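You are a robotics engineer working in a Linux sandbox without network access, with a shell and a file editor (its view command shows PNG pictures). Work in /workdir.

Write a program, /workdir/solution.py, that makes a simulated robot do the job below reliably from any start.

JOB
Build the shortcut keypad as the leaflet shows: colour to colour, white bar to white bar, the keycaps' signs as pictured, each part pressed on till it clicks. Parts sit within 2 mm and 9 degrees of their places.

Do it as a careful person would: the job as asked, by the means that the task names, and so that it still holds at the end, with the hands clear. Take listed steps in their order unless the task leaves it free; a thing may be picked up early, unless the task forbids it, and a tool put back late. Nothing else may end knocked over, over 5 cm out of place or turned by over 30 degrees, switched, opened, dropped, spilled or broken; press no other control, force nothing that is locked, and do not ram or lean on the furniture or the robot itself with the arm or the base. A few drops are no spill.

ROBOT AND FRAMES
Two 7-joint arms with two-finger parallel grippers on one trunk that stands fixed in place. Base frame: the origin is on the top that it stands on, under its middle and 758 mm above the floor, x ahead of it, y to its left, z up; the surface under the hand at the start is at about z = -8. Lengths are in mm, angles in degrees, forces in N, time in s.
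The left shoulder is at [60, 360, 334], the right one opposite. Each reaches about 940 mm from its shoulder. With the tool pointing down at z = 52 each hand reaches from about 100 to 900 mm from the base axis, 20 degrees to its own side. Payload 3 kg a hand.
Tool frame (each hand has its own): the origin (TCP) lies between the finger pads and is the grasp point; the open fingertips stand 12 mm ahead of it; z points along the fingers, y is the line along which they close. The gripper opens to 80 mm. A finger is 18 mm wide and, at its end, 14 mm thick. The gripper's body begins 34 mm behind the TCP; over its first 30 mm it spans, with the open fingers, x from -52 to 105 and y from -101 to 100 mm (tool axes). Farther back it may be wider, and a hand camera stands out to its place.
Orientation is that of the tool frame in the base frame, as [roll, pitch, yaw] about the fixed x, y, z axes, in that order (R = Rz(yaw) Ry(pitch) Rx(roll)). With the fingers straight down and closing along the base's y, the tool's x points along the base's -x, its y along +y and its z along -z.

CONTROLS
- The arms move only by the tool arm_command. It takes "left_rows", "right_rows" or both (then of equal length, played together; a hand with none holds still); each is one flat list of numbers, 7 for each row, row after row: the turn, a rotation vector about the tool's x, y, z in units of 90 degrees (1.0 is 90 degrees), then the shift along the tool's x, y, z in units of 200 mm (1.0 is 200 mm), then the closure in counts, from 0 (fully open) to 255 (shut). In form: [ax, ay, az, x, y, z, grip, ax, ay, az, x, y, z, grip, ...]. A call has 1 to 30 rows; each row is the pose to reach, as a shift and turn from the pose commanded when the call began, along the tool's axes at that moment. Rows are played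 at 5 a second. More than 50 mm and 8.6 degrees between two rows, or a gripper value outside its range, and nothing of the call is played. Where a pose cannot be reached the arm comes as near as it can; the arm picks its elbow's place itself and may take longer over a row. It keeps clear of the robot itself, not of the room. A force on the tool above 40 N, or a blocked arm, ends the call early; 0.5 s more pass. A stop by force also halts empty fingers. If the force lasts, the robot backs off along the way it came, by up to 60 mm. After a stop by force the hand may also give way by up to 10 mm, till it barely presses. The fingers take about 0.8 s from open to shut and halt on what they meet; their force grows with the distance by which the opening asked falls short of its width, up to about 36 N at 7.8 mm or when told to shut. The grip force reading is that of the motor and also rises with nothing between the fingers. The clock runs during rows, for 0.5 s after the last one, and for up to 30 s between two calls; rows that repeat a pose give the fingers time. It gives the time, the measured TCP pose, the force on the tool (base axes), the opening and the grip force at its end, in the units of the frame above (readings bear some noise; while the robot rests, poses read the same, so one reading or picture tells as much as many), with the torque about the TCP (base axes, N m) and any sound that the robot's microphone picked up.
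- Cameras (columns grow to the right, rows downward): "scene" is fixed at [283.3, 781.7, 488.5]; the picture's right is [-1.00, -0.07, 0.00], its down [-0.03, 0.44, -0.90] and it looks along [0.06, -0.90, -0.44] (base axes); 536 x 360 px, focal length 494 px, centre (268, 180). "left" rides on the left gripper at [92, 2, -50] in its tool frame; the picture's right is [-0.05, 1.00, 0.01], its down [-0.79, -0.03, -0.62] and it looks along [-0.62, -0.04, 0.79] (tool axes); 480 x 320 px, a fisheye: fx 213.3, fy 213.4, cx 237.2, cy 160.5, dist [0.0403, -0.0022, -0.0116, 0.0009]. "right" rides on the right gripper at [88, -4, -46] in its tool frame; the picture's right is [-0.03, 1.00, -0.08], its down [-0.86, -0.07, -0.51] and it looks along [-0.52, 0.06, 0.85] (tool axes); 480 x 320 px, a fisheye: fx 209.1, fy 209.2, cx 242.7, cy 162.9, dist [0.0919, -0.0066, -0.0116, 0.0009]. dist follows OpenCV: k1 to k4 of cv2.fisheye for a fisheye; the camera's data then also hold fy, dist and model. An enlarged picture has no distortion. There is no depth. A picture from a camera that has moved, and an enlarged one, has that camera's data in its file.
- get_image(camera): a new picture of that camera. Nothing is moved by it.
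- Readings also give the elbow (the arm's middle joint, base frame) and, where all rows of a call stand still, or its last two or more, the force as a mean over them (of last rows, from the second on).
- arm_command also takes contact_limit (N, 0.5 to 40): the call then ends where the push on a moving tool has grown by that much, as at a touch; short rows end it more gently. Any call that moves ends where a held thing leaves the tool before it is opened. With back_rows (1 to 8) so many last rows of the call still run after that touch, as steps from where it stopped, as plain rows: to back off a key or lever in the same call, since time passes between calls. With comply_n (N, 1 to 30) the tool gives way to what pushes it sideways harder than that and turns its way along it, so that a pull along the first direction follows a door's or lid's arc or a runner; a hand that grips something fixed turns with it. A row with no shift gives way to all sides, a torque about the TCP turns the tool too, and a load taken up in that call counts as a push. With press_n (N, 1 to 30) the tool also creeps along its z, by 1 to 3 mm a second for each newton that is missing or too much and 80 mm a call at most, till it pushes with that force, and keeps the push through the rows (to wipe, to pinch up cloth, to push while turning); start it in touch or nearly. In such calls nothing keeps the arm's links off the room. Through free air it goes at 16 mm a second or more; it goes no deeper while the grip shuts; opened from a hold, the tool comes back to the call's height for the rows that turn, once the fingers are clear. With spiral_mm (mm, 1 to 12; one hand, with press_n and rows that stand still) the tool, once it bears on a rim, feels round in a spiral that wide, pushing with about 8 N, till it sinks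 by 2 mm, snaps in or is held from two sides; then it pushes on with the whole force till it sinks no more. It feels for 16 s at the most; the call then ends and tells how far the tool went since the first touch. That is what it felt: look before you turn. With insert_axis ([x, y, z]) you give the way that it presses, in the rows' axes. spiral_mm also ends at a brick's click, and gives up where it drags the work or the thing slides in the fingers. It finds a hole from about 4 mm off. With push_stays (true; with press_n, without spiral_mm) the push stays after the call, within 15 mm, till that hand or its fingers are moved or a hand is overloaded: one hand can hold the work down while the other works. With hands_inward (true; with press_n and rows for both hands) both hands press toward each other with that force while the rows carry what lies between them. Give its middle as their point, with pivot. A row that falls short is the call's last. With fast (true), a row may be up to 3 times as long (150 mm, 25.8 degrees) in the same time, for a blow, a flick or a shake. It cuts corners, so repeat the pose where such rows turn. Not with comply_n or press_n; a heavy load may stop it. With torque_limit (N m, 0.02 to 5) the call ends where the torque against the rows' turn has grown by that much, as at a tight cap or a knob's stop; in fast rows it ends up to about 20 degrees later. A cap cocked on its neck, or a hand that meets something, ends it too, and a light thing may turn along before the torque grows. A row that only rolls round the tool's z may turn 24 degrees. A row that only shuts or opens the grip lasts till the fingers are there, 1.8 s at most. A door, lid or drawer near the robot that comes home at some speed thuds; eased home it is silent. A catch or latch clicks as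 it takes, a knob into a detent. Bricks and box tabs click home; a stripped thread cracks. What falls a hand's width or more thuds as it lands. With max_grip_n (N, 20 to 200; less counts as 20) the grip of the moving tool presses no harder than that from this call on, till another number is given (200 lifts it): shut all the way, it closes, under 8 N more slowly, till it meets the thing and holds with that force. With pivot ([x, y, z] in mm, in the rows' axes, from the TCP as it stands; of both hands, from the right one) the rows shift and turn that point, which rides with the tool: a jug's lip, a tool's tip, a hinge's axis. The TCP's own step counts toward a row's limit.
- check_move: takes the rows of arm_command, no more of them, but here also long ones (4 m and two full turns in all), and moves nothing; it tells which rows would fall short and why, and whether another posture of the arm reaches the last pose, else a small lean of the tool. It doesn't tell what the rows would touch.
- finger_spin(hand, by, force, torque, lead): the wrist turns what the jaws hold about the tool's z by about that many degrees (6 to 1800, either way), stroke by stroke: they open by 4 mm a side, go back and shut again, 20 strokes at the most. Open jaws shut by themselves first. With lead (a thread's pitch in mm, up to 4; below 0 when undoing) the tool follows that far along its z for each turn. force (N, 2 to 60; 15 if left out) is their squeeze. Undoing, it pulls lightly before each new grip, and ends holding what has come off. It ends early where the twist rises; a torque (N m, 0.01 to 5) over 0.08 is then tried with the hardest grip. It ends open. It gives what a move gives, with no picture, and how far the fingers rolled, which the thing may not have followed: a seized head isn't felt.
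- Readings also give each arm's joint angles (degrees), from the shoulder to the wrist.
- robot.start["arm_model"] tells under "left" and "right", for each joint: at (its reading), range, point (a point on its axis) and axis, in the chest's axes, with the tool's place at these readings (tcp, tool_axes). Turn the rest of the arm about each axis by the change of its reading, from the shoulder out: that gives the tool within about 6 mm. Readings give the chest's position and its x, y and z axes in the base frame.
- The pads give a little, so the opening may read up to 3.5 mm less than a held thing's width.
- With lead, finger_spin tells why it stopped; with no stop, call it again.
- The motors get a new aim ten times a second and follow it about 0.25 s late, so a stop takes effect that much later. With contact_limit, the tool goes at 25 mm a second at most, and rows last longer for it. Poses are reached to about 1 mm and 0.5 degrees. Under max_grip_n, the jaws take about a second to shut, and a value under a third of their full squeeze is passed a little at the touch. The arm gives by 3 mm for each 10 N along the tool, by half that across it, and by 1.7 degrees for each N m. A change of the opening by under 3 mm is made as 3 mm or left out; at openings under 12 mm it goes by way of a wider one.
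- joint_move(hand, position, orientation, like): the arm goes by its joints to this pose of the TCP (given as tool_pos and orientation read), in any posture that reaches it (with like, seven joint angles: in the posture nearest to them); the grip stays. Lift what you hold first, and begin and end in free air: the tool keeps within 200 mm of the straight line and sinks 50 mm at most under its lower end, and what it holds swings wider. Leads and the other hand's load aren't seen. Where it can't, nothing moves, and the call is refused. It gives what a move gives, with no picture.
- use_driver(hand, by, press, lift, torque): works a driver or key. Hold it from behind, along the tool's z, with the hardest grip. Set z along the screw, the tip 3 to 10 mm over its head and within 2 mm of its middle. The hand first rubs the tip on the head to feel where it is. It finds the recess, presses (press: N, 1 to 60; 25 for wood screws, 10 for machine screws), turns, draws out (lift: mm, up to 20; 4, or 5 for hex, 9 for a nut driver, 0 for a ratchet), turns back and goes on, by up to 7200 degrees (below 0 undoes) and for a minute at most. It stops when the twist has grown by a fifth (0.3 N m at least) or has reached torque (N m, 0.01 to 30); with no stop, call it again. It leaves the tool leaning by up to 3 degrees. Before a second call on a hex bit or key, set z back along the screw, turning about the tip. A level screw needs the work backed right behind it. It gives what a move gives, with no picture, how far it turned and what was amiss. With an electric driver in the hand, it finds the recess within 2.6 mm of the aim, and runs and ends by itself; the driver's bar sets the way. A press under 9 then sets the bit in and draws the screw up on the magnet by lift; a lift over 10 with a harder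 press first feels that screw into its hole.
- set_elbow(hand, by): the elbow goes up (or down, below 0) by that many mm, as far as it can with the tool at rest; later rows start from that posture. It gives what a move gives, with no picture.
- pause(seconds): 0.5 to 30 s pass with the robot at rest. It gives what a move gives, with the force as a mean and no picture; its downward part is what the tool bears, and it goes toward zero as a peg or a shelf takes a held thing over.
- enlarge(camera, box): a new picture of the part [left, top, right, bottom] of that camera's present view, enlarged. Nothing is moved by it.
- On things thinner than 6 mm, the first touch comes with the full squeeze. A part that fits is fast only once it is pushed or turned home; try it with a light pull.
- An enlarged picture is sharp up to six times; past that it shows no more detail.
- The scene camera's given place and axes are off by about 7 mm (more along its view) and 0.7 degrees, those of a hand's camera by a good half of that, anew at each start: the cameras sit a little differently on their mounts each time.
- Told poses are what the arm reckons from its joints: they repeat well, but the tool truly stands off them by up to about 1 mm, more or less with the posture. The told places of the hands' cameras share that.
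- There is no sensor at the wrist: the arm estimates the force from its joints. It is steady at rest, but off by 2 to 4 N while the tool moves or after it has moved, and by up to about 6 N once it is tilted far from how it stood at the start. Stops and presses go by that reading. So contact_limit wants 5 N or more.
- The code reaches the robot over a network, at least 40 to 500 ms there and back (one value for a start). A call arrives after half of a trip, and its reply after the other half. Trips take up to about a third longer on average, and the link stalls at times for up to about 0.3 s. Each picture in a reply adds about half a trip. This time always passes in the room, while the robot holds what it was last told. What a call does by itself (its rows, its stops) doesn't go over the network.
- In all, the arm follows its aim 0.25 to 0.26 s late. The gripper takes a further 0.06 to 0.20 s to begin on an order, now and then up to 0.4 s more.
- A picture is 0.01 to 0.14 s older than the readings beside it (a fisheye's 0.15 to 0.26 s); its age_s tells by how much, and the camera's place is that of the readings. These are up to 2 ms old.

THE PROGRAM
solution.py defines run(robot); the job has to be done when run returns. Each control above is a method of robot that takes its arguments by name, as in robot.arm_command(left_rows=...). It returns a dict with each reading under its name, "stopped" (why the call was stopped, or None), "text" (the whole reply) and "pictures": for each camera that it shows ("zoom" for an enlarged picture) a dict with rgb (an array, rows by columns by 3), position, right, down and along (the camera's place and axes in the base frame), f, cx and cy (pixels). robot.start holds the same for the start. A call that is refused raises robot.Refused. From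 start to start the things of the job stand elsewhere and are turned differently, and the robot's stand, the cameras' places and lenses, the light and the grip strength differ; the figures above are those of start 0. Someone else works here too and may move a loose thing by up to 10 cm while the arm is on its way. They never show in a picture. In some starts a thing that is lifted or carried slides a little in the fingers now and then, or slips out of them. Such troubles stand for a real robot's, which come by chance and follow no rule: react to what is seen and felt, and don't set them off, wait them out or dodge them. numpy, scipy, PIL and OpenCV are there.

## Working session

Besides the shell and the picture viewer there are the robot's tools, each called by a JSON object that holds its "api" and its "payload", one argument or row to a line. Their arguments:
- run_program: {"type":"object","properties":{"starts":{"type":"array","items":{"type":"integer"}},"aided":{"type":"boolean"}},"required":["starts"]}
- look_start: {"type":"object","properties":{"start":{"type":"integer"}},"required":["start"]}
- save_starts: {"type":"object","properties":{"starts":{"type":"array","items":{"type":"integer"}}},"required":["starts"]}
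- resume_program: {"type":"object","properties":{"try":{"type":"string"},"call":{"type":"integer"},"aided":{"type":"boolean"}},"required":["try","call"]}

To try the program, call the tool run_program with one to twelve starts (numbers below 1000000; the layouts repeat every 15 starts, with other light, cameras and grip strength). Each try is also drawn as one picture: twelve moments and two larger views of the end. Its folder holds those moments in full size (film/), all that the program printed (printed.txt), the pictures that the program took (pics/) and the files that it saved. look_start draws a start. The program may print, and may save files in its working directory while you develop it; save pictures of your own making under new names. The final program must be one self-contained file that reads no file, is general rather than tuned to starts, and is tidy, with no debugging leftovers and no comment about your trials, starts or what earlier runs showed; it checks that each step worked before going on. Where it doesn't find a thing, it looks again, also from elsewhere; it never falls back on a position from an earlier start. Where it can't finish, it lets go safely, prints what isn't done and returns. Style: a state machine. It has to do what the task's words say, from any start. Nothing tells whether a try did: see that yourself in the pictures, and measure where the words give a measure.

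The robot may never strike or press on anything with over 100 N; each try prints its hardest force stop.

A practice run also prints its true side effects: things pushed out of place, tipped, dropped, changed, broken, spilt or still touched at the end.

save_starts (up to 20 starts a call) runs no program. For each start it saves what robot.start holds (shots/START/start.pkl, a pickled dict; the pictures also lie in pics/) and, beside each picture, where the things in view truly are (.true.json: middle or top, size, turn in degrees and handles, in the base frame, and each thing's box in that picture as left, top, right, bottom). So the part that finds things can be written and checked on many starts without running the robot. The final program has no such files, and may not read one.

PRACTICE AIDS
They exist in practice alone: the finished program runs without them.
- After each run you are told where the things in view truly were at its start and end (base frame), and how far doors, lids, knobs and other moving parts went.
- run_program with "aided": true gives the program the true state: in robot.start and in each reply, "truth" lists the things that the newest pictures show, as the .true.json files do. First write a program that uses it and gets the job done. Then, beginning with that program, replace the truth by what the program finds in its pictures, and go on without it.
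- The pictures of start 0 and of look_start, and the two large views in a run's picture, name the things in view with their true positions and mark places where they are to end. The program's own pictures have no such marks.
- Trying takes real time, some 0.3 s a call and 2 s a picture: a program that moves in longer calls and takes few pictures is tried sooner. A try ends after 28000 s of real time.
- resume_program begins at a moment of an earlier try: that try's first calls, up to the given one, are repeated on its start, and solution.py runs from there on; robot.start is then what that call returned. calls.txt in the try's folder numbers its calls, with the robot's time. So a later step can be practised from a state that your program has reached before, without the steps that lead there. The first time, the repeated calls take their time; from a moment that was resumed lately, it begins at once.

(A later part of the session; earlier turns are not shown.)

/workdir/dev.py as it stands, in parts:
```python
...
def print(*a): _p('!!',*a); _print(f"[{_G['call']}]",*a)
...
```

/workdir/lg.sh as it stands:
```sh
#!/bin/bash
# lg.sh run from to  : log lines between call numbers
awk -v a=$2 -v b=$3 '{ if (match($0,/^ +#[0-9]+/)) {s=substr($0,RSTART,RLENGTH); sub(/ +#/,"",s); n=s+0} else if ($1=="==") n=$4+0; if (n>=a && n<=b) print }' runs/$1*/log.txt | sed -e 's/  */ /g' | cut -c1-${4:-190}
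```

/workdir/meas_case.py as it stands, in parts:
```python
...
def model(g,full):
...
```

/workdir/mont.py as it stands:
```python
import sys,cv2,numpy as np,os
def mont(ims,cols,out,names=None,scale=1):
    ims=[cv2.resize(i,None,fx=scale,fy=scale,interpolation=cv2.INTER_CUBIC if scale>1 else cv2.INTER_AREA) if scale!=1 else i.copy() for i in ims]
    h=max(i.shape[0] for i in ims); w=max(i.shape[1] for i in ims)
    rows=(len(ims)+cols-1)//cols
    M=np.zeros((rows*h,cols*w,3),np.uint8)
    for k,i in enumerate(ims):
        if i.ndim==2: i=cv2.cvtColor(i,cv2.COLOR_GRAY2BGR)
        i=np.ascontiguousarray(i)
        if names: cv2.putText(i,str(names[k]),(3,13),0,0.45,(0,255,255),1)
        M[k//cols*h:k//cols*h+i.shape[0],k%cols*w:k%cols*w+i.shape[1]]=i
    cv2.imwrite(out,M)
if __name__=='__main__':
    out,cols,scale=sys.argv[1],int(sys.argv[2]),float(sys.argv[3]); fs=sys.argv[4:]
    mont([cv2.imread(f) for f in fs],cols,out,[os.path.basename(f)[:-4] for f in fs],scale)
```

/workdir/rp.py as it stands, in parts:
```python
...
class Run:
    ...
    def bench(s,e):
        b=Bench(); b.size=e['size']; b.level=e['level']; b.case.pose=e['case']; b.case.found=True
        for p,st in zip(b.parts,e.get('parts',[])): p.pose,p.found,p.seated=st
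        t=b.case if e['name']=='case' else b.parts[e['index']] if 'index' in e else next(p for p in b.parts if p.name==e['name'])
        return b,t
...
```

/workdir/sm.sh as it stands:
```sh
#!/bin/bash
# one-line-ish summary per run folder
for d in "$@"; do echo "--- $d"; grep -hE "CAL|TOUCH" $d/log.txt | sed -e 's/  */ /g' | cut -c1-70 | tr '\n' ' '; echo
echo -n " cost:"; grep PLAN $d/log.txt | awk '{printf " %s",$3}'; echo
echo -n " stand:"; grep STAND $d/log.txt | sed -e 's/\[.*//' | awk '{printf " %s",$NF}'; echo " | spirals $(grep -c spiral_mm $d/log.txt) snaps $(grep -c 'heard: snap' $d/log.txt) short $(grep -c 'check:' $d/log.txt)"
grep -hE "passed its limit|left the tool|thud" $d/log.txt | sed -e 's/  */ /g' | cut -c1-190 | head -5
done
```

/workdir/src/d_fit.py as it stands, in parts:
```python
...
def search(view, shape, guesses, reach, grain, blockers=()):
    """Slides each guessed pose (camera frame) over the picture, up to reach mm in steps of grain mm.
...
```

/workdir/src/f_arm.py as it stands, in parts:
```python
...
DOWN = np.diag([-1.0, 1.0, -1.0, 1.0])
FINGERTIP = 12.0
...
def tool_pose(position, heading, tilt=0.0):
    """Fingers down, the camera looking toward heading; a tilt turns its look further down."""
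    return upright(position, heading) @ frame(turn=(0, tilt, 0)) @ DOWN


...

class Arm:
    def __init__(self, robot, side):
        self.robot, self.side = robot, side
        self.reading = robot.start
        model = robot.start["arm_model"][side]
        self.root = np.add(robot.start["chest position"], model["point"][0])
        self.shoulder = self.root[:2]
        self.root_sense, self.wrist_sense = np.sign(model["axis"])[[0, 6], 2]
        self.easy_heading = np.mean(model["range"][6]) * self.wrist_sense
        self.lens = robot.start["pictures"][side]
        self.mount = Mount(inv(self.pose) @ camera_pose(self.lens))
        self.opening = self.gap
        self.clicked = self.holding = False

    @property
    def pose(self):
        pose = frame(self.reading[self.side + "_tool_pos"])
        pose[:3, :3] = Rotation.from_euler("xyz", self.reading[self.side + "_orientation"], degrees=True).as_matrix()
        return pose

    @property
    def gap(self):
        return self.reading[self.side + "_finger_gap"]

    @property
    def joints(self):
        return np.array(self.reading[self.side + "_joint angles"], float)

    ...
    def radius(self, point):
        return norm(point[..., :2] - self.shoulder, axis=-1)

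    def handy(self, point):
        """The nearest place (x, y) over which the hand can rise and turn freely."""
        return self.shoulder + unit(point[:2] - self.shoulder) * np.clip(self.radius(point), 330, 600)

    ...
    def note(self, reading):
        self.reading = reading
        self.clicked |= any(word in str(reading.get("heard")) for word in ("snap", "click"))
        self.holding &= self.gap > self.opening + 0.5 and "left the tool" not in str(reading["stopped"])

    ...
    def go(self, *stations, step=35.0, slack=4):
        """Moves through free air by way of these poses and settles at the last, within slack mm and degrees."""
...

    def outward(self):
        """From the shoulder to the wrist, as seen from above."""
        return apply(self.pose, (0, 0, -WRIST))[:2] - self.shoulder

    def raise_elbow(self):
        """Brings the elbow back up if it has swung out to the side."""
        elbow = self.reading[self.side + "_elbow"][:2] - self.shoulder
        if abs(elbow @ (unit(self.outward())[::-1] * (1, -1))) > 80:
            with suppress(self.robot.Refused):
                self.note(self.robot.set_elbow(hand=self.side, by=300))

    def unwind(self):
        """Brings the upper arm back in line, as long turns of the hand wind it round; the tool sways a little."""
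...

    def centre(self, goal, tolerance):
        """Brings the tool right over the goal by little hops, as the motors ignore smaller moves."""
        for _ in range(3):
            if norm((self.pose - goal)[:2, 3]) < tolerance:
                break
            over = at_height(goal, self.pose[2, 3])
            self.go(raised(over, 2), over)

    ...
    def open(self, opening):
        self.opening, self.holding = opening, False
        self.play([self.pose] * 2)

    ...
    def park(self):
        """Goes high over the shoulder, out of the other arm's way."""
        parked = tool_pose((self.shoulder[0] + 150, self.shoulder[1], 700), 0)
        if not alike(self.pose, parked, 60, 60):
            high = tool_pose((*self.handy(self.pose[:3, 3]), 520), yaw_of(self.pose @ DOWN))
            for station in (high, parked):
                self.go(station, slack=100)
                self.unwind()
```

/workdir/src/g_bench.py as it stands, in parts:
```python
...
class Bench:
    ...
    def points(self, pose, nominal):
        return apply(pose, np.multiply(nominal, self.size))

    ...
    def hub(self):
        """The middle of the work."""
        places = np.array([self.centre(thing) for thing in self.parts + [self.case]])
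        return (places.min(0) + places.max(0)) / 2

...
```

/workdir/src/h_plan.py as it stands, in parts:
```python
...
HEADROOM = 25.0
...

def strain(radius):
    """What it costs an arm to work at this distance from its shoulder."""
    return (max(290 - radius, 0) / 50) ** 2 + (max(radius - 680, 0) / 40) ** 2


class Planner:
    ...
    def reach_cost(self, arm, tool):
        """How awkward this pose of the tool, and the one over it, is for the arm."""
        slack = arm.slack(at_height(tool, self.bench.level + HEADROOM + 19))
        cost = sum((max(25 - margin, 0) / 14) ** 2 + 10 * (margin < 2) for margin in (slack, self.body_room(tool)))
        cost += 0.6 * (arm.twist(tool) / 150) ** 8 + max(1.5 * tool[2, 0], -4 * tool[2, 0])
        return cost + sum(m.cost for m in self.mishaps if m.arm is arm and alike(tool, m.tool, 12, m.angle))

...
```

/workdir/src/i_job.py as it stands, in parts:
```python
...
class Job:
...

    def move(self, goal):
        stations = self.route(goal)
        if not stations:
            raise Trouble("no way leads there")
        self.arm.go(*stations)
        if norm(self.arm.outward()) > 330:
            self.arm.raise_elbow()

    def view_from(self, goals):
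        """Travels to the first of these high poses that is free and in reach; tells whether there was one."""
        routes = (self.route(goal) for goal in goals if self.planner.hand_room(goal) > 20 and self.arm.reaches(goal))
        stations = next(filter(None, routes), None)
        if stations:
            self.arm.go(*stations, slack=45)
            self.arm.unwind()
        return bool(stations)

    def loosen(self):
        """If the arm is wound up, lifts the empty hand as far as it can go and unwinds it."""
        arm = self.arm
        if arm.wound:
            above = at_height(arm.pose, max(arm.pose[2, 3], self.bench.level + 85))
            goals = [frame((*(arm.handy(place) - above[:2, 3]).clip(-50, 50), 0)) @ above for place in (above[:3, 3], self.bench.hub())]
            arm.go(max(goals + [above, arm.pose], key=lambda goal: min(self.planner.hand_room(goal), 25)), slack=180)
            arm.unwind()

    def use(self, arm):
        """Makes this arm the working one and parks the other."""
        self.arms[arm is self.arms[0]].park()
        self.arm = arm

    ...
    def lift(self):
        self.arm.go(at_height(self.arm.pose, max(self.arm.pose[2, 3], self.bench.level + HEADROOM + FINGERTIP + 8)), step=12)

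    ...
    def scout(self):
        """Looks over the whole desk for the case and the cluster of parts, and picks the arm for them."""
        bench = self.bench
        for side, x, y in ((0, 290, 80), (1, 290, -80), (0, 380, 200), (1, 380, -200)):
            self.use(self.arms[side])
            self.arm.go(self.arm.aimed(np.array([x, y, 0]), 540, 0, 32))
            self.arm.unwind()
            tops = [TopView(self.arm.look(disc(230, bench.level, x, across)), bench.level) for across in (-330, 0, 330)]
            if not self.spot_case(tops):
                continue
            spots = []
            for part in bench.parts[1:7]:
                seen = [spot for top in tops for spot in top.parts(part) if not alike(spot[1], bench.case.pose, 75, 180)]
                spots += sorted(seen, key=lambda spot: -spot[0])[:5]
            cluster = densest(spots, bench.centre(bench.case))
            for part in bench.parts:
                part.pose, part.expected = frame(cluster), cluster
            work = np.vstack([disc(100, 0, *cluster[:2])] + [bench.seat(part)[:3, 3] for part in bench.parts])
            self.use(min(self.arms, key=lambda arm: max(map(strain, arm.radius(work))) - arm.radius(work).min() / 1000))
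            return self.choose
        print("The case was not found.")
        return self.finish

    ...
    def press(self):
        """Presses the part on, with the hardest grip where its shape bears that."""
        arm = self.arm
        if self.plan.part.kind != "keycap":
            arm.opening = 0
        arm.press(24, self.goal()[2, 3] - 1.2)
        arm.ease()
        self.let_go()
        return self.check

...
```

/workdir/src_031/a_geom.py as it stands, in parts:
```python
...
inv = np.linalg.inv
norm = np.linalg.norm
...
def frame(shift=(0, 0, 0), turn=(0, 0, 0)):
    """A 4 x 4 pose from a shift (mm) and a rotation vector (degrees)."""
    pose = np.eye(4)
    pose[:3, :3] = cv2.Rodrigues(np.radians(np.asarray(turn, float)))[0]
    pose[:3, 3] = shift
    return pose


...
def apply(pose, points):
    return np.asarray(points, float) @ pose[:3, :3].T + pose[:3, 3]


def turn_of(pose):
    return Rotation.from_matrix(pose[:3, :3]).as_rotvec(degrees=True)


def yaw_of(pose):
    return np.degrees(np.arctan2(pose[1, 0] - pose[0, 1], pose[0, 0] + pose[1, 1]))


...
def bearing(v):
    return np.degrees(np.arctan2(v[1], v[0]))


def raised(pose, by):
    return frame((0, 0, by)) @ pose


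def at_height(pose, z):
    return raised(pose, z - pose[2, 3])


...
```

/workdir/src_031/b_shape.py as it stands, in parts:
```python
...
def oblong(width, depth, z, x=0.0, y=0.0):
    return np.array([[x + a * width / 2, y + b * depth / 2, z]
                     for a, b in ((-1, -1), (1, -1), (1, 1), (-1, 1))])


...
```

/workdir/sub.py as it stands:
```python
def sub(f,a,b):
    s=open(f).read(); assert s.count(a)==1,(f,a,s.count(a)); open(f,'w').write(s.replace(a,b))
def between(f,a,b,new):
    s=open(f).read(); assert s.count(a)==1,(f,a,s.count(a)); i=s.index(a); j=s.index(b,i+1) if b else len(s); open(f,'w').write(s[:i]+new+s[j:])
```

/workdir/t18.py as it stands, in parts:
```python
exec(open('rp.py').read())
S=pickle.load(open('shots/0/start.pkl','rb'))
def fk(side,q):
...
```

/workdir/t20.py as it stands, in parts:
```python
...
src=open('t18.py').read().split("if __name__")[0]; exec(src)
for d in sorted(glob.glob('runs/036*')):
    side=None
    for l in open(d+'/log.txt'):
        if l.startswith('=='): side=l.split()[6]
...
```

{"api": "resume_program", "payload": {
  "try": "036_start74",
  "call": 442
}}

```text
start 74: the program ran to its end; ended at 696 s after 36 calls; force stops 0; side effects: the hand isn't clear of kp cap1; picture: runs/037_start74/film.png
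truly, at the start (base frame, mm): keypad case middle [187.0, 101.0, 11.0], turned -95.0 degrees; red key switch middle [200.0, -109.0, 26.0], turned 106.0 degrees; red keycap middle [293.0, -72.0, 24.0], turned 115.0 degrees; green key switch middle [182.0, -79.0, 26.0], turned -54.0 degrees; green keycap middle [244.0, -127.0, 24.0], turned -102.0 degrees; yellow key switch middle [192.0, -26.0, 26.0], turned 83.0 degrees; yellow keycap middle [286.0, -173.0, 24.0], turned -53.0 degrees; blue key switch middle [256.0, -81.0, 26.0], turned 135.0 degrees; blue keycap middle [298.0, -129.0, 24.0], turned 145.0 degrees; orange key switch middle [239.0, -46.0, 26.0], turned 5.0 degrees; orange keycap middle [312.0, -30.0, 24.0], turned -32.0 degrees; purple key switch middle [162.0, -175.0, 26.0], turned -89.0 degrees; purple keycap middle [229.0, -157.0, 24.0], turned 93.0 degrees; volume knob middle [153.0, -216.0, 27.0], turned 120.0 degrees; volume knob middle [203.0, -230.0, 27.0], turned -64.0 degrees; display middle [280.0, -220.0, 26.0], turned 84.0 degrees
truly, at the end (base frame, mm): keypad case middle [181.0, 98.0, 11.0], turned -93.0 degrees; red key switch middle [188.0, 151.0, 18.0], turned -93.0 degrees; red keycap middle [294.0, -72.0, 24.0], turned 114.0 degrees; green key switch middle [186.0, 119.0, 18.0], turned -94.0 degrees; green keycap middle [186.0, 119.0, 27.0], turned -93.0 degrees; yellow key switch middle [184.0, 88.0, 18.0], turned -93.0 degrees; yellow keycap middle [184.0, 88.0, 27.0], turned -93.0 degrees; blue key switch middle [146.0, 153.0, 18.0], turned -93.0 degrees; blue keycap middle [298.0, -129.0, 24.0], turned 145.0 degrees; orange key switch middle [145.0, 122.0, 18.0], turned -94.0 degrees; orange keycap middle [312.0,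 -30.0, 24.0], turned -32.0 degrees; purple key switch middle [143.0, 90.0, 18.0], turned -94.0 degrees; purple keycap middle [229.0, -157.0, 24.0], turned 93.0 degrees; volume knob middle [153.0, -216.0, 27.0], turned 120.0 degrees; volume knob middle [203.0, -230.0, 27.0], turned -64.0 degrees; display middle [226.0, 117.0, 16.0], turned -94.0 degrees
[2] start [185.2 118.6  55.2] [ 26.   5.  24. 174. -43.   3. -36.] [136.0, 287.0, 643.1]
[3]     up8 (row 1: joint 4 at its end (1 is at the shoulder); short by 8.0 mm and 0.0 degrees; another posture of the arm reaches the last pose)
[4]     up40 (row 1: joint 4 at its end (1 is at the shoulder); short by 20.0 mm and 0.0 degrees; another posture of the arm reaches the last pose)
[5]     down20 ok
[6]     out ok
[7]     spin+ ok
[8]     spin- ok
[9] -10 [185.2 118.6  55.2] [ 26.   5.  24. 174. -43.   3. -36.] [136.0, 287.0, 643.1]
[9] []
[10]     up8 (row 1: joint 4 at its end (1 is at the shoulder); short by 8.0 mm and 0.0 degrees; another posture of the arm reaches the last pose)
[11]     up40 (row 1: joint 4 at its end (1 is at the shoulder); short by 20.0 mm and 0.0 degrees; another posture of the arm reaches the last pose)
[12]     down20 ok
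[13]     out ok
[14]     spin+ ok
[15]     spin- ok
[16] -10 [185.2 118.6  55.2] [ 26.   5.  24. 174. -43.   3. -36.] [136.0, 287.0, 643.1]
[16] []
[17]     up8 (row 1: joint 4 at its end (1 is at the shoulder); short by 8.0 mm and 0.0 degrees; another posture of the arm reaches the last pose)
[18]     up40 (row 1: joint 4 at its end (1 is at the shoulder); short by 20.0 mm and 0.0 degrees; another posture of the arm reaches the last pose)
[19]     down20 ok
[20]     out ok
[21]     spin+ ok
[22]     spin- ok
[23] -20 [185.2 118.6  55.2] [ 26.   5.  24. 174. -43.   3. -36.] [136.0, 287.0, 643.1]
[23] []
[24]     up8 (row 1: joint 4 at its end (1 is at the shoulder); short by 8.0 mm and 0.0 degrees; another posture of the arm reaches the last pose)
[25]     up40 (row 1: joint 4 at its end (1 is at the shoulder); short by 20.0 mm and 0.0 degrees; another posture of the arm reaches the last pose)
[26]     down20 ok
[27]     out ok
[28]     spin+ ok
[29]     spin- ok
[30] 300 [185.2 118.6  55.2] [ 26.   5.  24. 174. -43.   3. -36.] [136.0, 287.0, 643.1]
[30] []
[31]     up8 (row 1: joint 4 at its end (1 is at the shoulder); short by 8.0 mm and 0.0 degrees; another posture of the arm reaches the last pose)
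[32]     up40 (row 1: joint 4 at its end (1 is at the shoulder); short by 20.0 mm and 0.0 degrees; another posture of the arm reaches the last pose)
[33]     down20 ok
[34]     out ok
[35]     spin+ ok
[36]     spin- ok
```

```bash
cd /workdir && cp -r src src_036 && cat sub.py && cat > e.py <<'E'
from sub import *
f='src/f_arm.py'
sub(f,'''class Arm:
''','''class Linkage:
    """An arm's joints: where they put the tool, and which postures leave it free to move on."""

    SPARE = np.array([30, 20, 30, 7, 30, 15, 25])

    def __init__(self, model, chest):
        self.axes, self.points, self.zero = np.array(model["axis"]), np.add(model["point"], chest), np.array(model["at"])
        self.low, self.high = np.transpose(model["range"])
        self.tool = frame(np.add(model["tcp"], chest))
        self.tool[:3, :3] = np.transpose(model["tool_axes"])

    def place(self, joints):
        pose = np.eye(4)
        for axis, point, angle in zip(self.axes, self.points, joints - self.zero):
            pose = pose @ frame(point, axis * angle) @ frame(-point)
        return pose @ self.tool

    def cramps(self, joints):
        """How near each joint is to its end, how far the upper arm is wound round and how far it leans aside."""
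        nearness = np.maximum(1 - np.minimum(joints - self.low, self.high - joints) / self.SPARE, 0)
        return np.r_[3 * nearness ** 2, joints[2] / 70, joints[1] * np.sin(np.radians(joints[2])) / 20]

    def eased(self, tool, seed, pull):
        """The easiest posture for this pose of the tool; the stronger the pull, the nearer it stays to the seed."""
        def misfit(joints):
            error = inv(tool) @ self.place(joints)
            return np.r_[error[:3, 3] / 2, turn_of(error), self.cramps(joints), pull * (joints - seed)]

        return least_squares(misfit, seed, max_nfev=30).x

    def easier(self, joints, free):
        """A clearly easier posture for the same pose, if there is one on whose way the tool sways only where it is free."""
        tool, cramp = self.place(joints), norm(self.cramps(joints))
        if cramp < 0.6:
            return None
        outward = self.axes[0, 2] * bearing(tool[:3, 3] - self.points[0])
        postures = [self.eased(tool, np.r_[outward, 10, 0, 150, side, 30, joints[6]], 0) for side in (-30, 30)]
        postures += [self.eased(tool, joints, pull) for pull in (0.004, 0.012, 0.03)]
        postures = [posture for posture in postures if norm(self.cramps(posture)) < cramp - 0.3]
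        postures.sort(key=lambda posture: norm(self.cramps(posture)) + norm(posture - joints) / 500)
        return next((posture for posture in postures if all(free(self.place(way)) for way in np.linspace(joints, posture, 7))), None)


class Arm:
''')
E
python e.py; cat > t21.py <<'E'
import re
exec(open('rp.py').read())
S=pickle.load(open('shots/0/start.pkl','rb'))
L={s:Linkage(S['arm_model'][s],S['chest position']) for s in('left','right')}
seen=[]
for d in sorted(glob.glob('runs/036*')):
    for l in open(d+'/log.txt'):
        if l.startswith('=='): side=l.split()[6]
        m=re.search(r'#(\d+) \d+r.*\[ *(-?\d+(?: +-?\d+){6})\]',l)
        if m:
            q=np.array(m.group(2).split(),float); k=L[side]
            if norm(k.cramps(q))>float(sys.argv[1]) and all(norm((q-o)[:6])>25 for o in seen):
                seen.append(q); T=k.place(q); t0=time.time(); floor=min(T[2,3],50)-4
                s=f"{d[-2:]} {side[0]} r{norm((T[:3,3]-k.points[0])[:2]):.0f} z{T[2,3]:.0f} {q.astype(int)} {norm(k.cramps(q)):.1f}"
                for _ in range(4):
                    e=k.easier(q,lambda p:p[2,3]>floor)
                    if e is None: break
                    dev=np.array([k.place(w)[:3,3]-T[:3,3] for w in np.linspace(q,e,7)])
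                    s+=f" -> {e.astype(int)} {norm(k.cramps(e)):.1f} ({dev[:,2].min():.0f},{norm(dev[:,:2],axis=1).max():.0f})"; q=e
                print(re.sub(' +',' ',s),f'{time.time()-t0:.1f}s')
E
python t21.py 1.0
```

```text
def sub(f,a,b):
    s=open(f).read(); assert s.count(a)==1,(f,a,s.count(a)); open(f,'w').write(s.replace(a,b))
def between(f,a,b,new):
    s=open(f).read(); assert s.count(a)==1,(f,a,s.count(a)); i=s.index(a); j=s.index(b,i+1) if b else len(s); open(f,'w').write(s[:i]+new+s[j:])
45 l r292 z55 [ 73 5 -14 172 27 4 14] 1.5 -> [103 7 -38 169 50 7 -2] 0.7 (-2,2) 0.3s
45 l r470 z99 [128 22 -51 141 36 30 29] 1.1 -> [ 72 12 0 142 0 24 54] 0.0 (-21,12) 0.1s
45 l r263 z55 [ 94 5 -38 174 53 4 -104] 3.1 -> [ 124 13 -63 170 73 12 -118] 1.4 (-5,6) 0.4s
45 l r238 z56 [155 23 -75 174 56 20 -85] 3.7 -> [156 28 -73 172 64 25 -90] 3.0 (-1,1) 0.4s
45 l r220 z55 [ 160 41 -74 174 80 36 -103] 4.4 -> [ 156 36 -73 173 76 31 -101] 3.8 (-2,2) -> [ 154 35 -72 173 74 31 -101] 3.4 (-3,3) 0.5s
45 l r292 z50 [ 57 6 -3 173 10 1 -25] 2.2 -> [ 92 8 -26 169 52 4 -55] 0.5 (-2,4) 0.2s
45 l r264 z51 [ 73 6 -16 173 57 2 -71] 2.2 -> [101 9 -41 170 72 6 -82] 1.0 (-2,3) 0.3s
45 r r315 z99 [ 50 -6 15 171 6 15 -74] 1.0 0.2s
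45 l r293 z55 [ 42 5 13 172 -24 4 -29] 1.5 -> [ 10 7 38 169 -48 7 -11] 0.7 (-2,2) 0.2s
54 r r525 z45 [ 19 45 49 121 -39 46 -121] 1.8 -> [ 31 36 36 122 -23 40 -130] 1.2 (-4,4) -> [ 40 33 27 122 -13 38 -137] 0.9 (-1,1) -> [ 59 30 9 123 3 37 -148] 0.3 (-4,3) 0.3s
54 r r657 z50 [ 37 59 46 90 -37 59 -121] 2.2 0.1s
61 r r295 z99 [ -16 -10 38 174 23 15 -143] 3.1 -> [ -44 -18 74 170 52 22 -163] 1.7 (-0,5) 0.3s
61 r r290 z43 [ -3 8 -2 172 16 1 -12] 1.5 -> [ 21 9 -17 168 49 4 -35] 0.4 (-1,3) 0.1s
61 l r695 z88 [ 46 44 27 101 -31 30 -172] 1.1 -> [ 66 39 5 102 -3 26 -189] 0.3 (-8,4) 0.1s
61 r r268 z53 [ 0 5 20 174 -47 2 47] 3.0 -> [-35 10 49 170 -69 8 63] 1.1 (-4,4) 0.4s
61 r r269 z97 [ -36 -23 73 174 60 26 -138] 3.4 -> [ -42 -32 81 172 69 35 -143] 2.6 (-0,1) 0.4s
61 r r291 z50 [-124 -10 148 168 62 6 -153] 2.2 -> [-32 8 24 168 -55 4 -68] 0.5 (-0,60) 0.2s
61 r r314 z48 [-62 -24 121 162 75 20 4] 2.0 -> [ 27 8 4 168 -30 3 78] 0.1 (-0,60) 0.2s
61 r r306 z98 [108 24 -95 168 60 27 -65] 1.8 -> [ 52 -12 -68 170 -42 18 4] 1.3 (-33,32) 0.3s
61 r r266 z48 [-94 -27 112 168 88 25 -89] 2.0 -> [ 45 9 -33 169 73 5 -82] 0.7 (-0,84) 0.3s
61 r r225 z47 [-78 -45 103 170 81 52 -42] 2.7 -> [-84 -26 103 171 69 34 -36] 2.2 (-1,4) 0.4s
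61 r r291 z52 [-54 -44 105 160 73 52 -37] 2.6 -> [ 33 5 0 166 9 20 4] 0.0 (0,60) 0.1s
61 r r281 z97 [ -16 -16 64 174 49 19 -114] 3.2 -> [ -28 -27 81 171 66 29 -125] 2.1 (-0,2) 0.4s
61 r r297 z48 [-27 7 -1 172 7 1 -6] 1.5 -> [ 1 8 -18 168 46 3 -34] 0.4 (-1,3) 0.1s
71 r r605 z43 [ 91 41 -28 112 32 35 50] 1.0 -> [ 83 38 -20 112 23 32 55] 0.7 (-1,1) -> [ 69 36 -6 113 7 30 66] 0.2 (-3,2) 0.2s
74 l r299 z59 [109 6 -36 171 30 5 38] 1.1 -> [121 8 -44 169 43 6 28] 0.8 (-0,0) 0.2s
74 l r270 z58 [137 8 -58 172 60 8 -75] 1.8 -> [144 11 -63 170 68 11 -80] 1.4 (-1,1) 0.3s
74 l r245 z61 [123 -4 -72 174 -37 20 -7] 3.2 -> [137 -18 -94 170 -61 31 9] 1.9 (-0,4) 0.4s
74 l r434 z89 [ -42 -25 124 150 62 14 -199] 2.3 -> [ 62 10 0 153 -39 6 -123] 0.0 (0,60) 0.2s
74 l r220 z60 [ 8 -72 104 172 89 73 -72] 4.1 -> [ 0 -41 100 172 73 44 -67] 3.2 (-1,5) -> [139 -33 -94 172 -73 44 25] 2.7 (-1,77) 0.6s
```

```bash
cd /workdir && cat > e.py <<'E'
from sub import *
f='src/f_arm.py'
sub(f,"for pull in (0.004, 0.012, 0.03)]","for pull in (0.004, 0.012, 0.03, 0.06)]")
between(f,'''        self.root = np.add(robot.start["chest position"]''','''        self.lens =''','''        self.linkage = Linkage(robot.start["arm_model"][side], robot.start["chest position"])
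        self.root = self.linkage.points[0]
        self.shoulder = self.root[:2]
        self.wrist_sense = np.sign(self.linkage.axes[6, 2])
        self.easy_heading = (self.linkage.low[6] + self.linkage.high[6]) / 2 * self.wrist_sense
''')
sub(f,'''        model = robot.start["arm_model"][side]
''','')
sub(f,'''    @property
    def wound(self):
        return abs(self.joints[2]) > 25
''','''    @property
    def cramped(self):
        return norm(self.linkage.cramps(self.joints)) > 1.3
''')
between(f,"    def outward(self):","    def centre(self",'''    def relax(self, free=lambda tool: True):
        """Eases the posture with the tool in place, as rows wind the arm up and stall at the ends of its joints."""
        for _ in range(4):
            offset = self.pose @ inv(self.linkage.place(self.joints))
            like = self.linkage.easier(self.joints, lambda tool: free(offset @ tool))
            if like is None:
                break
            with suppress(self.robot.Refused):
                self.note(self.robot.joint_move(hand=self.side, position=self.reading[self.side + "_tool_pos"],
                                                orientation=self.reading[self.side + "_orientation"], like=like.tolist()))
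            if abs(self.joints - like).max() > 10:
                break

''')
sub(f,'''                self.go(station, slack=100)
                self.unwind()''','''                self.go(station, slack=100)
                self.relax()''')
f='src/h_plan.py'
sub(f,'''def strain(radius):''','''def lowest(tool):
    """The height of the hand's lowest point."""
    return apply(tool, np.vstack([oblong(18, 60, FINGERTIP), oblong(165, 204, -34, 37)]))[:, 2].min()


def strain(radius):''')
f='src/i_job.py'
sub(f,'''        if norm(self.arm.outward()) > 330:
            self.arm.raise_elbow()
''','''        self.relax()
''')
sub(f,'''            self.arm.go(*stations, slack=45)
            self.arm.unwind()
''','''            self.arm.go(*stations, slack=45)
            self.relax()
''')
sub(f,'''    def move(self, goal):''','''    def relax(self):
        """Eases the arm as far as the hand has room to sway."""
        hand_room, start = self.planner.hand_room, self.arm.pose
        floor, enough = min(lowest(start), self.bench.level + HEADROOM + 20) - 4, min(hand_room(start), 30) - 4
        self.arm.relax(lambda tool: lowest(tool) > floor and hand_room(tool) > enough)

    def move(self, goal):''')
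between(f,"    def loosen(self):","    def use(self",'''    def loosen(self):
        """If the arm is cramped, takes the empty hand to where it can be eased."""
        arm = self.arm
        if arm.cramped:
            above = at_height(arm.pose, max(arm.pose[2, 3], self.bench.level + 95))
            places = [arm.handy(place) for place in (above[:3, 3], self.bench.hub())]
            self.view_from(frame((*(place - above[:2, 3]), higher)) @ above for higher in (0, 100) for place in places)

''')
sub(f,'''540, 0, 32))
            self.arm.unwind()''','''540, 0, 32))
            self.arm.relax()''')
sub(f,"self.bench.level + HEADROOM + FINGERTIP + 8)), step=12)","self.bench.level + HEADROOM + FINGERTIP + 8)), step=12, slack=10)")
sub(f,'''        arm.opening = 0
        arm.go(arm.pose, tool_pose(top + (0, 0, FINGERTIP + 8), yaw_of(arm.pose @ DOWN)) @ frame((0, 4, 0)))
''','''        tips = apply(arm.pose, [(np.clip(-40 * arm.pose[2, 0], -7.5, 7.5), side, FINGERTIP) for side in (4, -4)])
        goal = min((frame(top - tip) @ arm.pose for tip in tips), key=lambda tool: self.planner.reach_cost(arm, tool))
        arm.opening = 0
        arm.go(arm.pose, raised(goal, 8))
''')
sub('src/f_arm.py',"np.clip(self.radius(point), 330, 600)","np.clip(self.radius(point), 350, 600)")
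E
python e.py; ./mk.sh x1.py; grep -n "unwind\|raise_elbow\|outward()\|root_sense" src/*.py
```

```text
1845 solution.py
```

{"api": "run_program", "payload": {
  "starts": [74,60,76,69,63,89]
}}

```text
start 74: the program ran to its end; ended at 1399 s after 1026 calls; force stops 0; side effects: none; picture: runs/038_start74/film.png
truly, at the start (base frame, mm): keypad case middle [187.0, 101.0, 11.0], turned -95.0 degrees; red key switch middle [200.0, -109.0, 26.0], turned 106.0 degrees; red keycap middle [293.0, -72.0, 24.0], turned 115.0 degrees; green key switch middle [182.0, -79.0, 26.0], turned -54.0 degrees; green keycap middle [244.0, -127.0, 24.0], turned -102.0 degrees; yellow key switch middle [192.0, -26.0, 26.0], turned 83.0 degrees; yellow keycap middle [286.0, -173.0, 24.0], turned -53.0 degrees; blue key switch middle [256.0, -81.0, 26.0], turned 135.0 degrees; blue keycap middle [298.0, -129.0, 24.0], turned 145.0 degrees; orange key switch middle [239.0, -46.0, 26.0], turned 5.0 degrees; orange keycap middle [312.0, -30.0, 24.0], turned -32.0 degrees; purple key switch middle [162.0, -175.0, 26.0], turned -89.0 degrees; purple keycap middle [229.0, -157.0, 24.0], turned 93.0 degrees; volume knob middle [153.0, -216.0, 27.0], turned 120.0 degrees; volume knob middle [203.0, -230.0, 27.0], turned -64.0 degrees; display middle [280.0, -220.0, 26.0], turned 84.0 degrees
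truly, at the end (base frame, mm): keypad case middle [186.0, 105.0, 11.0], turned -97.0 degrees; red keycap middle [196.0, 158.0, 27.0], turned -8.0 degrees; green keycap middle [192.0, 126.0, 27.0], turned -97.0 degrees; yellow keycap middle [188.0, 95.0, 27.0], turned -95.0 degrees; blue keycap middle [155.0, 162.0, 27.0], turned 84.0 degrees; orange keycap middle [151.0, 131.0, 27.0], turned -6.0 degrees; purple keycap middle [147.0, 100.0, 27.0], turned 86.0 degrees; volume knob middle [152.0, 57.0, 25.0], turned 113.0 degrees; volume knob middle [209.0, 50.0, 25.0], turned 20.0 degrees; display middle [232.0, 122.0, 16.0], turned -97.0 degrees; keypad leaflet middle [463.0, -15.0, 133.0], turned -91.0 degrees; keypad parts board middle [236.0, -126.0, 10.0], turned -97.0 degrees; laptop lid middle [257.0, 405.0, 11.0], turned to -0.0 degrees (shut 0.0, open 110.0); laptop middle [257.0, 405.0, 1.0], turned -88.0 degrees
truly, parts that move: laptop lid turns from 0 (shut) to 110 (open) degrees: -0 at the start, -0 to -0 on the way, -0 at the end
[552] Setback in check: the orange keycap is not seen on its seat
[758] Setback in carry: no way leads there
[799] Setback in carry: no way leads there
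[828] Setback in grip: the blue keycap can't be carried there with this grasp
[852] Setback in grip: the blue keycap can't be carried there with this grasp
[1026] The keypad is built.
['calibrate', 'survey', 'survey', 'survey', 'survey', 'set_down:blue keycap', 'set_down:blue keycap', 'set_down:blue keycap', 'calibrate', 'push:blue keycap', 'survey'] pics 282 real 1394

start 60: the program ran to its end; ended at 857 s after 670 calls; force stops 0; side effects: none; picture: runs/038_start60/film.png
truly, at the start (base frame, mm): keypad case middle [241.0, 143.0, 8.0], turned -107.0 degrees; red key switch middle [150.0, -74.0, 23.0], turned -109.0 degrees; red keycap middle [281.0, -14.0, 21.0], turned -119.0 degrees; green key switch middle [193.0, -131.0, 23.0], turned 162.0 degrees; green keycap middle [155.0, -26.0, 21.0], turned -110.0 degrees; yellow key switch middle [260.0, -55.0, 23.0], turned 73.0 degrees; yellow keycap middle [202.0, -90.0, 21.0], turned -6.0 degrees; blue key switch middle [132.0, -131.0, 23.0], turned 36.0 degrees; blue keycap middle [236.0, -111.0, 21.0], turned -83.0 degrees; orange key switch middle [168.0, 9.0, 23.0], turned 7.0 degrees; orange keycap middle [206.0, -48.0, 21.0], turned -53.0 degrees; purple key switch middle [223.0, -13.0, 23.0], turned 19.0 degrees; purple keycap middle [251.0, -152.0, 21.0], turned -170.0 degrees; volume knob middle [132.0, -166.0, 23.0], turned 83.0 degrees; volume knob middle [176.0, -199.0, 23.0], turned -13.0 degrees; display middle [242.0, -206.0, 22.0], turned 84.0 degrees
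truly, at the end (base frame, mm): keypad case middle [244.0, 143.0, 8.0], turned -108.0 degrees; red keycap middle [264.0, 192.0, 24.0], turned -108.0 degrees; green keycap middle [254.0, 162.0, 24.0], turned -108.0 degrees; yellow keycap middle [244.0, 132.0, 24.0], turned 72.0 degrees; blue keycap middle [225.0, 205.0, 24.0], turned -108.0 degrees; orange keycap middle [215.0, 175.0, 24.0], turned -18.0 degrees; purple keycap middle [205.0, 145.0, 24.0], turned -108.0 degrees; volume knob middle [256.0, 84.0, 22.0], turned 125.0 degrees; volume knob middle [202.0, 102.0, 22.0], turned 29.0 degrees; display middle [292.0, 150.0, 13.0], turned -108.0 degrees; keypad parts board middle [195.0, -103.0, 6.0], turned -103.0 degrees; keypad leaflet middle [568.0, -15.0, 118.0], turned -109.0 degrees; laptop lid middle [394.0, 395.0, 7.0], turned to -0.0 degrees (shut 0.0, open 110.0); laptop middle [394.0, 395.0, -2.0], turned -100.0 degrees
truly, parts that move: laptop lid turns from 0 (shut) to 110 (open) degrees: -0 at the start, -0 to -0 on the way, -0 at the end
[616] Setback in approach: the knob is not where it was
[670] The keypad is built.
['calibrate', 'survey', 'push:orange switch', 'set_down:blue switch', 'survey'] pics 164 real 764

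start 76: the program ran to its end; ended at 770 s after 735 calls; force stops 1, the hardest at 40 N; side effects: none; picture: runs/038_start76/film.png
truly, at the start (base frame, mm): keypad case middle [321.0, -156.0, 6.0], turned 20.0 degrees; red key switch middle [341.0, -360.0, 21.0], turned 16.0 degrees; red keycap middle [396.0, -362.0, 19.0], turned -97.0 degrees; green key switch middle [354.0, -411.0, 21.0], turned -8.0 degrees; green keycap middle [343.0, -321.0, 19.0], turned 154.0 degrees; yellow key switch middle [385.0, -315.0, 21.0], turned 143.0 degrees; yellow keycap middle [332.0, -452.0, 19.0], turned 9.0 degrees; blue key switch middle [415.0, -388.0, 21.0], turned 40.0 degrees; blue keycap middle [432.0, -417.0, 19.0], turned 1.0 degrees; orange key switch middle [382.0, -431.0, 21.0], turned 39.0 degrees; orange keycap middle [289.0, -376.0, 19.0], turned -13.0 degrees; purple key switch middle [285.0, -345.0, 21.0], turned 8.0 degrees; purple keycap middle [319.0, -399.0, 19.0], turned -16.0 degrees; volume knob middle [316.0, -510.0, 21.0], turned 77.0 degrees; volume knob middle [394.0, -488.0, 21.0], turned 37.0 degrees; display middle [432.0, -472.0, 21.0], turned 107.0 degrees
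truly, at the end (base frame, mm): keypad case middle [319.0, -155.0, 6.0], turned 20.0 degrees; red key switch middle [269.0, -170.0, 13.0], turned 20.0 degrees; red keycap middle [269.0, -170.0, 22.0], turned 20.0 degrees; green key switch middle [298.0, -159.0, 13.0], turned 20.0 degrees; green keycap middle [298.0, -159.0, 22.0], turned 20.0 degrees; yellow key switch middle [327.0, -148.0, 13.0], turned 20.0 degrees; yellow keycap middle [327.0, -148.0, 22.0], turned 20.0 degrees; blue key switch middle [283.0, -207.0, 13.0], turned 21.0 degrees; blue keycap middle [283.0, -207.0, 22.0], turned -160.0 degrees; orange key switch middle [312.0, -197.0, 13.0], turned 20.0 degrees; orange keycap middle [312.0, -197.0, 22.0], turned 20.0 degrees; purple key switch middle [341.0, -186.0, 13.0], turned 20.0 degrees; purple keycap middle [341.0, -186.0, 22.0], turned 20.0 degrees; volume knob middle [357.0, -111.0, 20.0], turned 157.0 degrees; volume knob middle [376.0, -163.0, 20.0], turned 84.0 degrees; display middle [285.0, -122.0, 11.0], turned 20.0 degrees
[735] The keypad is built.
['calibrate', 'survey', 'calibrate', 'set_down:blue switch', 'push:knob'] pics 168 real 699

start 69: the program ran to its end; ended at 884 s after 716 calls; force stops 0; side effects: none; picture: runs/038_start69/film.png
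truly, at the start (base frame, mm): keypad case middle [212.0, 258.0, 7.0], turned -162.0 degrees; red key switch middle [296.0, 113.0, 22.0], turned -158.0 degrees; red keycap middle [292.0, -15.0, 20.0], turned 76.0 degrees; green key switch middle [247.0, 81.0, 22.0], turned -86.0 degrees; green keycap middle [238.0, 111.0, 20.0], turned -167.0 degrees; yellow key switch middle [235.0, -31.0, 22.0], turned -134.0 degrees; yellow keycap middle [304.0, 27.0, 20.0], turned 106.0 degrees; blue key switch middle [174.0, 13.0, 22.0], turned -176.0 degrees; blue keycap middle [249.0, -72.0, 20.0], turned 11.0 degrees; orange key switch middle [247.0, 30.0, 22.0], turned 43.0 degrees; orange keycap middle [196.0, 115.0, 20.0], turned 155.0 degrees; purple key switch middle [301.0, 63.0, 22.0], turned 82.0 degrees; purple keycap middle [181.0, -19.0, 20.0], turned 23.0 degrees; volume knob middle [190.0, -49.0, 22.0], turned -128.0 degrees; volume knob middle [186.0, 79.0, 22.0], turned -169.0 degrees; display middle [293.0, -63.0, 22.0], turned 92.0 degrees
truly, at the end (base frame, mm): keypad case middle [231.0, 234.0, 7.0], turned -147.0 degrees; red key switch middle [278.0, 260.0, 13.0], turned -147.0 degrees; red keycap middle [278.0, 260.0, 23.0], turned 33.0 degrees; green key switch middle [251.0, 243.0, 13.0], turned -147.0 degrees; green keycap middle [251.0, 243.0, 23.0], turned -147.0 degrees; yellow key switch middle [225.0, 226.0, 13.0], turned -147.0 degrees; yellow keycap middle [225.0, 226.0, 23.0], turned -146.0 degrees; blue key switch middle [255.0, 295.0, 13.0], turned -147.0 degrees; blue keycap middle [255.0, 295.0, 23.0], turned 33.0 degrees; orange key switch middle [229.0, 278.0, 13.0], turned -147.0 degrees; orange keycap middle [229.0, 278.0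, 23.0], turned -147.0 degrees; purple key switch middle [202.0, 260.0, 13.0], turned -147.0 degrees; purple keycap middle [202.0, 260.0, 23.0], turned 34.0 degrees; volume knob middle [203.0, 181.0, 21.0], turned -96.0 degrees; volume knob middle [172.0, 229.0, 21.0], turned -165.0 degrees; display middle [274.0, 209.0, 12.0], turned -147.0 degrees
[411] Setback in approach: the yellow keycap is not where it was
[716] The keypad is built.
['calibrate', 'find_case', 'survey', 'push:display', 'push:purple switch', 'survey', 'push:blue keycap'] pics 171 real 902

start 63: the program ran to its end; ended at 821 s after 657 calls; force stops 0; side effects: none; picture: runs/038_start63/film.png
truly, at the start (base frame, mm): keypad case middle [260.0, -185.0, 9.0], turned 100.0 degrees; red key switch middle [308.0, -315.0, 24.0], turned 5.0 degrees; red keycap middle [418.0, -397.0, 22.0], turned -143.0 degrees; green key switch middle [371.0, -310.0, 24.0], turned 130.0 degrees; green keycap middle [451.0, -412.0, 22.0], turned -77.0 degrees; yellow key switch middle [335.0, -412.0, 24.0], turned -157.0 degrees; yellow keycap middle [430.0, -291.0, 22.0], turned 135.0 degrees; blue key switch middle [325.0, -371.0, 24.0], turned -46.0 degrees; blue keycap middle [386.0, -432.0, 22.0], turned 132.0 degrees; orange key switch middle [332.0, -442.0, 24.0], turned 86.0 degrees; orange keycap middle [370.0, -344.0, 22.0], turned 88.0 degrees; purple key switch middle [434.0, -343.0, 24.0], turned -159.0 degrees; purple keycap middle [379.0, -376.0, 22.0], turned 100.0 degrees; volume knob middle [339.0, -476.0, 24.0], turned -39.0 degrees; volume knob middle [405.0, -480.0, 24.0], turned -166.0 degrees; display middle [447.0, -469.0, 23.0], turned 100.0 degrees
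truly, at the end (base frame, mm): keypad case middle [260.0, -185.0, 9.0], turned 99.0 degrees; red key switch middle [265.0, -237.0, 15.0], turned 99.0 degrees; red keycap middle [265.0, -237.0, 25.0], turned -81.0 degrees; green key switch middle [260.0, -207.0, 15.0], turned 99.0 degrees; green keycap middle [260.0, -207.0, 25.0], turned 99.0 degrees; yellow key switch middle [255.0, -176.0, 15.0], turned 99.0 degrees; yellow keycap middle [255.0, -176.0, 25.0], turned -81.0 degrees; blue key switch middle [305.0, -231.0, 15.0], turned 99.0 degrees; blue keycap middle [305.0, -231.0, 25.0], turned 99.0 degrees; orange key switch middle [300.0, -200.0, 15.0], turned 99.0 degrees; orange keycap middle [300.0, -200.0, 25.0], turned -171.0 degrees; purple key switch middle [295.0, -169.0, 15.0], turned 100.0 degrees; purple keycap middle [295.0, -169.0, 25.0], turned 99.0 degrees; volume knob middle [223.0, -138.0, 23.0], turned 0.0 degrees; volume knob middle [279.0, -130.0, 23.0], turned -128.0 degrees; display middle [220.0, -213.0, 14.0], turned 99.0 degrees
[514] Setback in approach: the orange keycap is not where it was
[657] The keypad is built.
['calibrate', 'survey', 'set_down:green keycap', 'survey'] pics 165 real 738

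start 89: the program ran to its end; ended at 1027 s after 774 calls; force stops 0; side effects: none; picture: runs/038_start89/film.png
truly, at the start (base frame, mm): keypad case middle [187.0, 101.0, 11.0], turned -95.0 degrees; red key switch middle [200.0, -109.0, 26.0], turned 106.0 degrees; red keycap middle [293.0, -72.0, 24.0], turned 115.0 degrees; green key switch middle [182.0, -79.0, 26.0], turned -54.0 degrees; green keycap middle [244.0, -127.0, 24.0], turned -102.0 degrees; yellow key switch middle [192.0, -26.0, 26.0], turned 83.0 degrees; yellow keycap middle [286.0, -173.0, 24.0], turned -53.0 degrees; blue key switch middle [256.0, -81.0, 26.0], turned 135.0 degrees; blue keycap middle [298.0, -129.0, 24.0], turned 145.0 degrees; orange key switch middle [239.0, -46.0, 26.0], turned 5.0 degrees; orange keycap middle [312.0, -30.0, 24.0], turned -32.0 degrees; purple key switch middle [162.0, -175.0, 26.0], turned -89.0 degrees; purple keycap middle [229.0, -157.0, 24.0], turned 93.0 degrees; volume knob middle [153.0, -216.0, 27.0], turned 120.0 degrees; volume knob middle [203.0, -230.0, 27.0], turned -64.0 degrees; display middle [280.0, -220.0, 26.0], turned 84.0 degrees
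truly, at the end (base frame, mm): keypad case middle [184.0, 105.0, 11.0], turned -96.0 degrees; red keycap middle [194.0, 158.0, 27.0], turned 83.0 degrees; green keycap middle [191.0, 126.0, 27.0], turned -96.0 degrees; yellow keycap middle [187.0, 95.0, 27.0], turned -96.0 degrees; blue keycap middle [153.0, 162.0, 27.0], turned 83.0 degrees; orange keycap middle [150.0, 131.0, 27.0], turned -96.0 degrees; purple keycap middle [146.0, 100.0, 27.0], turned 84.0 degrees; volume knob middle [208.0, 50.0, 25.0], turned 144.0 degrees; volume knob middle [151.0, 57.0, 25.0], turned -69.0 degrees; display middle [231.0, 122.0, 16.0], turned -96.0 degrees; keypad leaflet middle [463.0, -15.0, 133.0], turned -91.0 degrees; keypad parts board middle [236.0, -126.0, 10.0], turned -97.0 degrees; laptop lid middle [257.0, 405.0, 11.0], turned to -0.0 degrees (shut 0.0, open 110.0); laptop middle [257.0, 405.0, 1.0], turned -88.0 degrees
truly, parts that move: laptop lid turns from 0 (shut) to 110 (open) degrees: -0 at the start, -0 to -0 on the way, -0 at the end
[568] Setback in carry: no way leads there
[597] Setback in grip: the blue keycap can't be carried there with this grasp
[621] Setback in grip: the blue keycap can't be carried there with this grasp
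[774] The keypad is built.
['calibrate', 'survey', 'set_down:blue keycap', 'calibrate'] pics 169 real 947
```

```bash
cd /workdir && ./sm.sh runs/038* | grep -v CAL; for d in runs/038*; do echo $d $(grep -c joint_move $d/log.txt); done; ./lg.sh 038_start74 535 556 200 | grep -v settle
```

```text
--- runs/038_start60
 cost: 30.2 0.0 0.0 0.3 0.0 0.8 5.7 2.7 0.0 0.0 0.0 0.0 0.7 3.2 0.0 0.0 0.0 0.0 0.0 0.0
 stand: 0.26 -0.21 -0.23 -0.04 -0.0 1.21 -0.05 0.05 0.11 -0.08 0.08 0.22 0.23 0.47 0.04 -0.1 | spirals 0 snaps 15 short 7
--- runs/038_start63
 cost: 2.7 0.1 0.4 1.5 1.5 0.0 0.3 0.0 3.9 0.3 1.7 0.0 0.0 0.0 0.0 0.0 0.0
 stand: -0.23 0.04 -0.01 0.02 0.02 0.04 0.08 0.1 -0.07 0.13 -0.1 0.19 0.08 -0.01 0.1 | spirals 0 snaps 15 short 20
--- runs/038_start69
 cost: 1.0 0.1 0.0 0.0 0.8 3.7 3.8 0.5 0.4 0.0 0.9 0.5 0.0 0.0 0.0 0.5
 stand: 0.97 -0.17 0.43 -0.21 0.13 0.79 -0.1 0.04 -0.03 0.21 0.17 0.11 0.07 0.26 1.32 0.25 0.27 0.21 | spirals 1 snaps 15 short 6
--- runs/038_start74
 cost: 3.1 0.0 0.0 1.2 0.0 0.6 1.7 0.0 0.0 1.7 0.0 1.4 1.7 1.0 5.6 2.5 4.0 4.5 5.5 0.0 0.0 0.5
 stand: -0.25 -0.09 0.05 -0.0 -0.16 -0.17 -0.15 0.17 0.21 0.22 0.17 1.77 0.17 1.18 0.1 0.26 0.13 | spirals 0 snaps 15 short 101
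 #546 7r [152.6, 128.0, 36.7] F [-0.6, -0.2, 0.5] gap 17.7 ['stopped in row 5 (left hand): the held thing left the tool; the commanded pose is now the measured one'] 
--- runs/038_start76
 cost: 0.0 0.0 0.0 0.0 0.3 1.7 0.0 3.1 0.1 0.0 0.1 0.0 0.0 0.8 0.0 0.0 0.0
 stand: -0.51 -0.03 -0.1 -0.09 -0.13 0.26 0.0 0.16 0.22 0.06 0.16 0.05 0.24 0.09 1.46 0.12 | spirals 0 snaps 15 short 74
 #354 2r [341.8, -185.4, 23.7] F [-1.0, 1.8, 1.6] gap 23.8 ['stopped in row 2 (left hand): the force on the tool passed its limit at 40 N (the readings are from after the '] 
--- runs/038_start89
 cost: 1.4 0.0 0.0 1.2 0.0 0.0 0.6 1.7 0.0 0.0 1.2 0.0 0.7 3.7 3.9 4.3 0.0 0.6 0.0
 stand: 0.1 -0.02 -0.16 -0.07 -0.12 -0.06 -0.21 0.01 0.14 0.29 0.12 0.03 0.15 0.16 0.13 | spirals 0 snaps 15 short 74
runs/038_start60 48
runs/038_start63 47
runs/038_start69 13
runs/038_start74 49
runs/038_start76 39
runs/038_start89 45
 #535 joint_move [132 8 -43 173 74 6 -42] [31.0, 246.0, 639.1] 
 #536 joint_move [132 8 -43 173 74 6 -42] [31.0, 246.0, 639.1] 
 #537 joint_move [132 8 -43 173 74 6 -42] [31.0, 246.0, 639.1] 
 find v143 case q=0.93 [193.66 124.6 15.63][ -0. -0. -94.9] d [0.34 0.12 0.32][ 0. -0. -0.] 
 find_held v144 orange keycap q=0.97 [152.74 130.17 38.52][-0.4 0.4 -0.9] d [-0.77 0.64 -0.19][-0.5 0.5 4.2] hue 0.02
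== align call 539 t=811 real=678 left orange keycap
 #540 4r [152.5, 127.9, 40.7] F [0.4, 0.7, 0.7] gap 22.4 
 find v145 case q=0.92 [193.45 124.77 15.41][ 0. -0. -94.9] d [-0.15 -0.22 0.11][ 0. -0. -0.] 
 find_held v146 orange keycap q=0.93 [152.63 127.77 27.29][ 0. -0. -4.8] d [ 0.26 -0.41 -0.3 ][-0.1 0.1 0. ] hue 0.03
 #543 3r [152.5, 127.9, 40.6] F [-0.6, -0.6, -0.8] gap 22.4 
 #544 3r [152.5, 127.8, 40.6] F [-0.4, 0.5, 0.7] gap 22.4 
 #545 3r [152.0, 128.0, 40.3] F [0.7, -0.2, -0.9] gap 22.4 
 CENTRE 0.25 [152.32 128.08 35.46] calls 3 first [ 0.18 -0.18] left [-0.32 -0.08]
== insert call 545 t=820 real=688 left orange keycap
 #546 7r [152.6, 128.0, 36.7] F [-0.6, -0.2, 0.5] gap 17.7 ['stopped in row 5 (left hand): the held thing left the tool; the commanded pose is now the measured one'] 
== press call 546 t=822 real=690 left orange keycap
 #547 4r [152.6, 127.6, 34.9] F [0.3, -1.0, 1.1] gap 17.7 
 #548 4r [152.2, 127.8, 33.3] F [-0.6, -1.1, 3.2] gap 17.7 
 #549 2r [152.6, 127.7, 32.3] F [-0.6, -0.3, 0.2] gap 29.6 
 #550 4r [152.4, 127.7, 59.8] F [1.3, -0.2, -1.0] gap 29.6 
== check call 550 t=829 real=699 left orange keycap
 find v147 case q=0.95 [193.63 124.6 15.43][ 0. -0. -94.8] d [0.16 0.19 0.12][ 0. -0. 0.] 
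 STAND orange keycap 1.77 [-0.28 0.47 1.74][-0. -0. 1.1]
!! Setback in check: the orange keycap is not seen on its seat
== recover call 552 t=829 real=701 left orange keycap
 #553 2r [152.5, 127.5, 59.8] F [1.5, -0.2, -1.1] gap 29.6 
== survey call 553 t=832 real=702 left orange keycap
 check: left hand would fall short: row 1, 2, 3, 4 (row 1: joint 1, 4 at its end (1 is at the shoulder); short by 19.0 mm and 0.0 degrees; another posture of the arm reaches the last pose)
```

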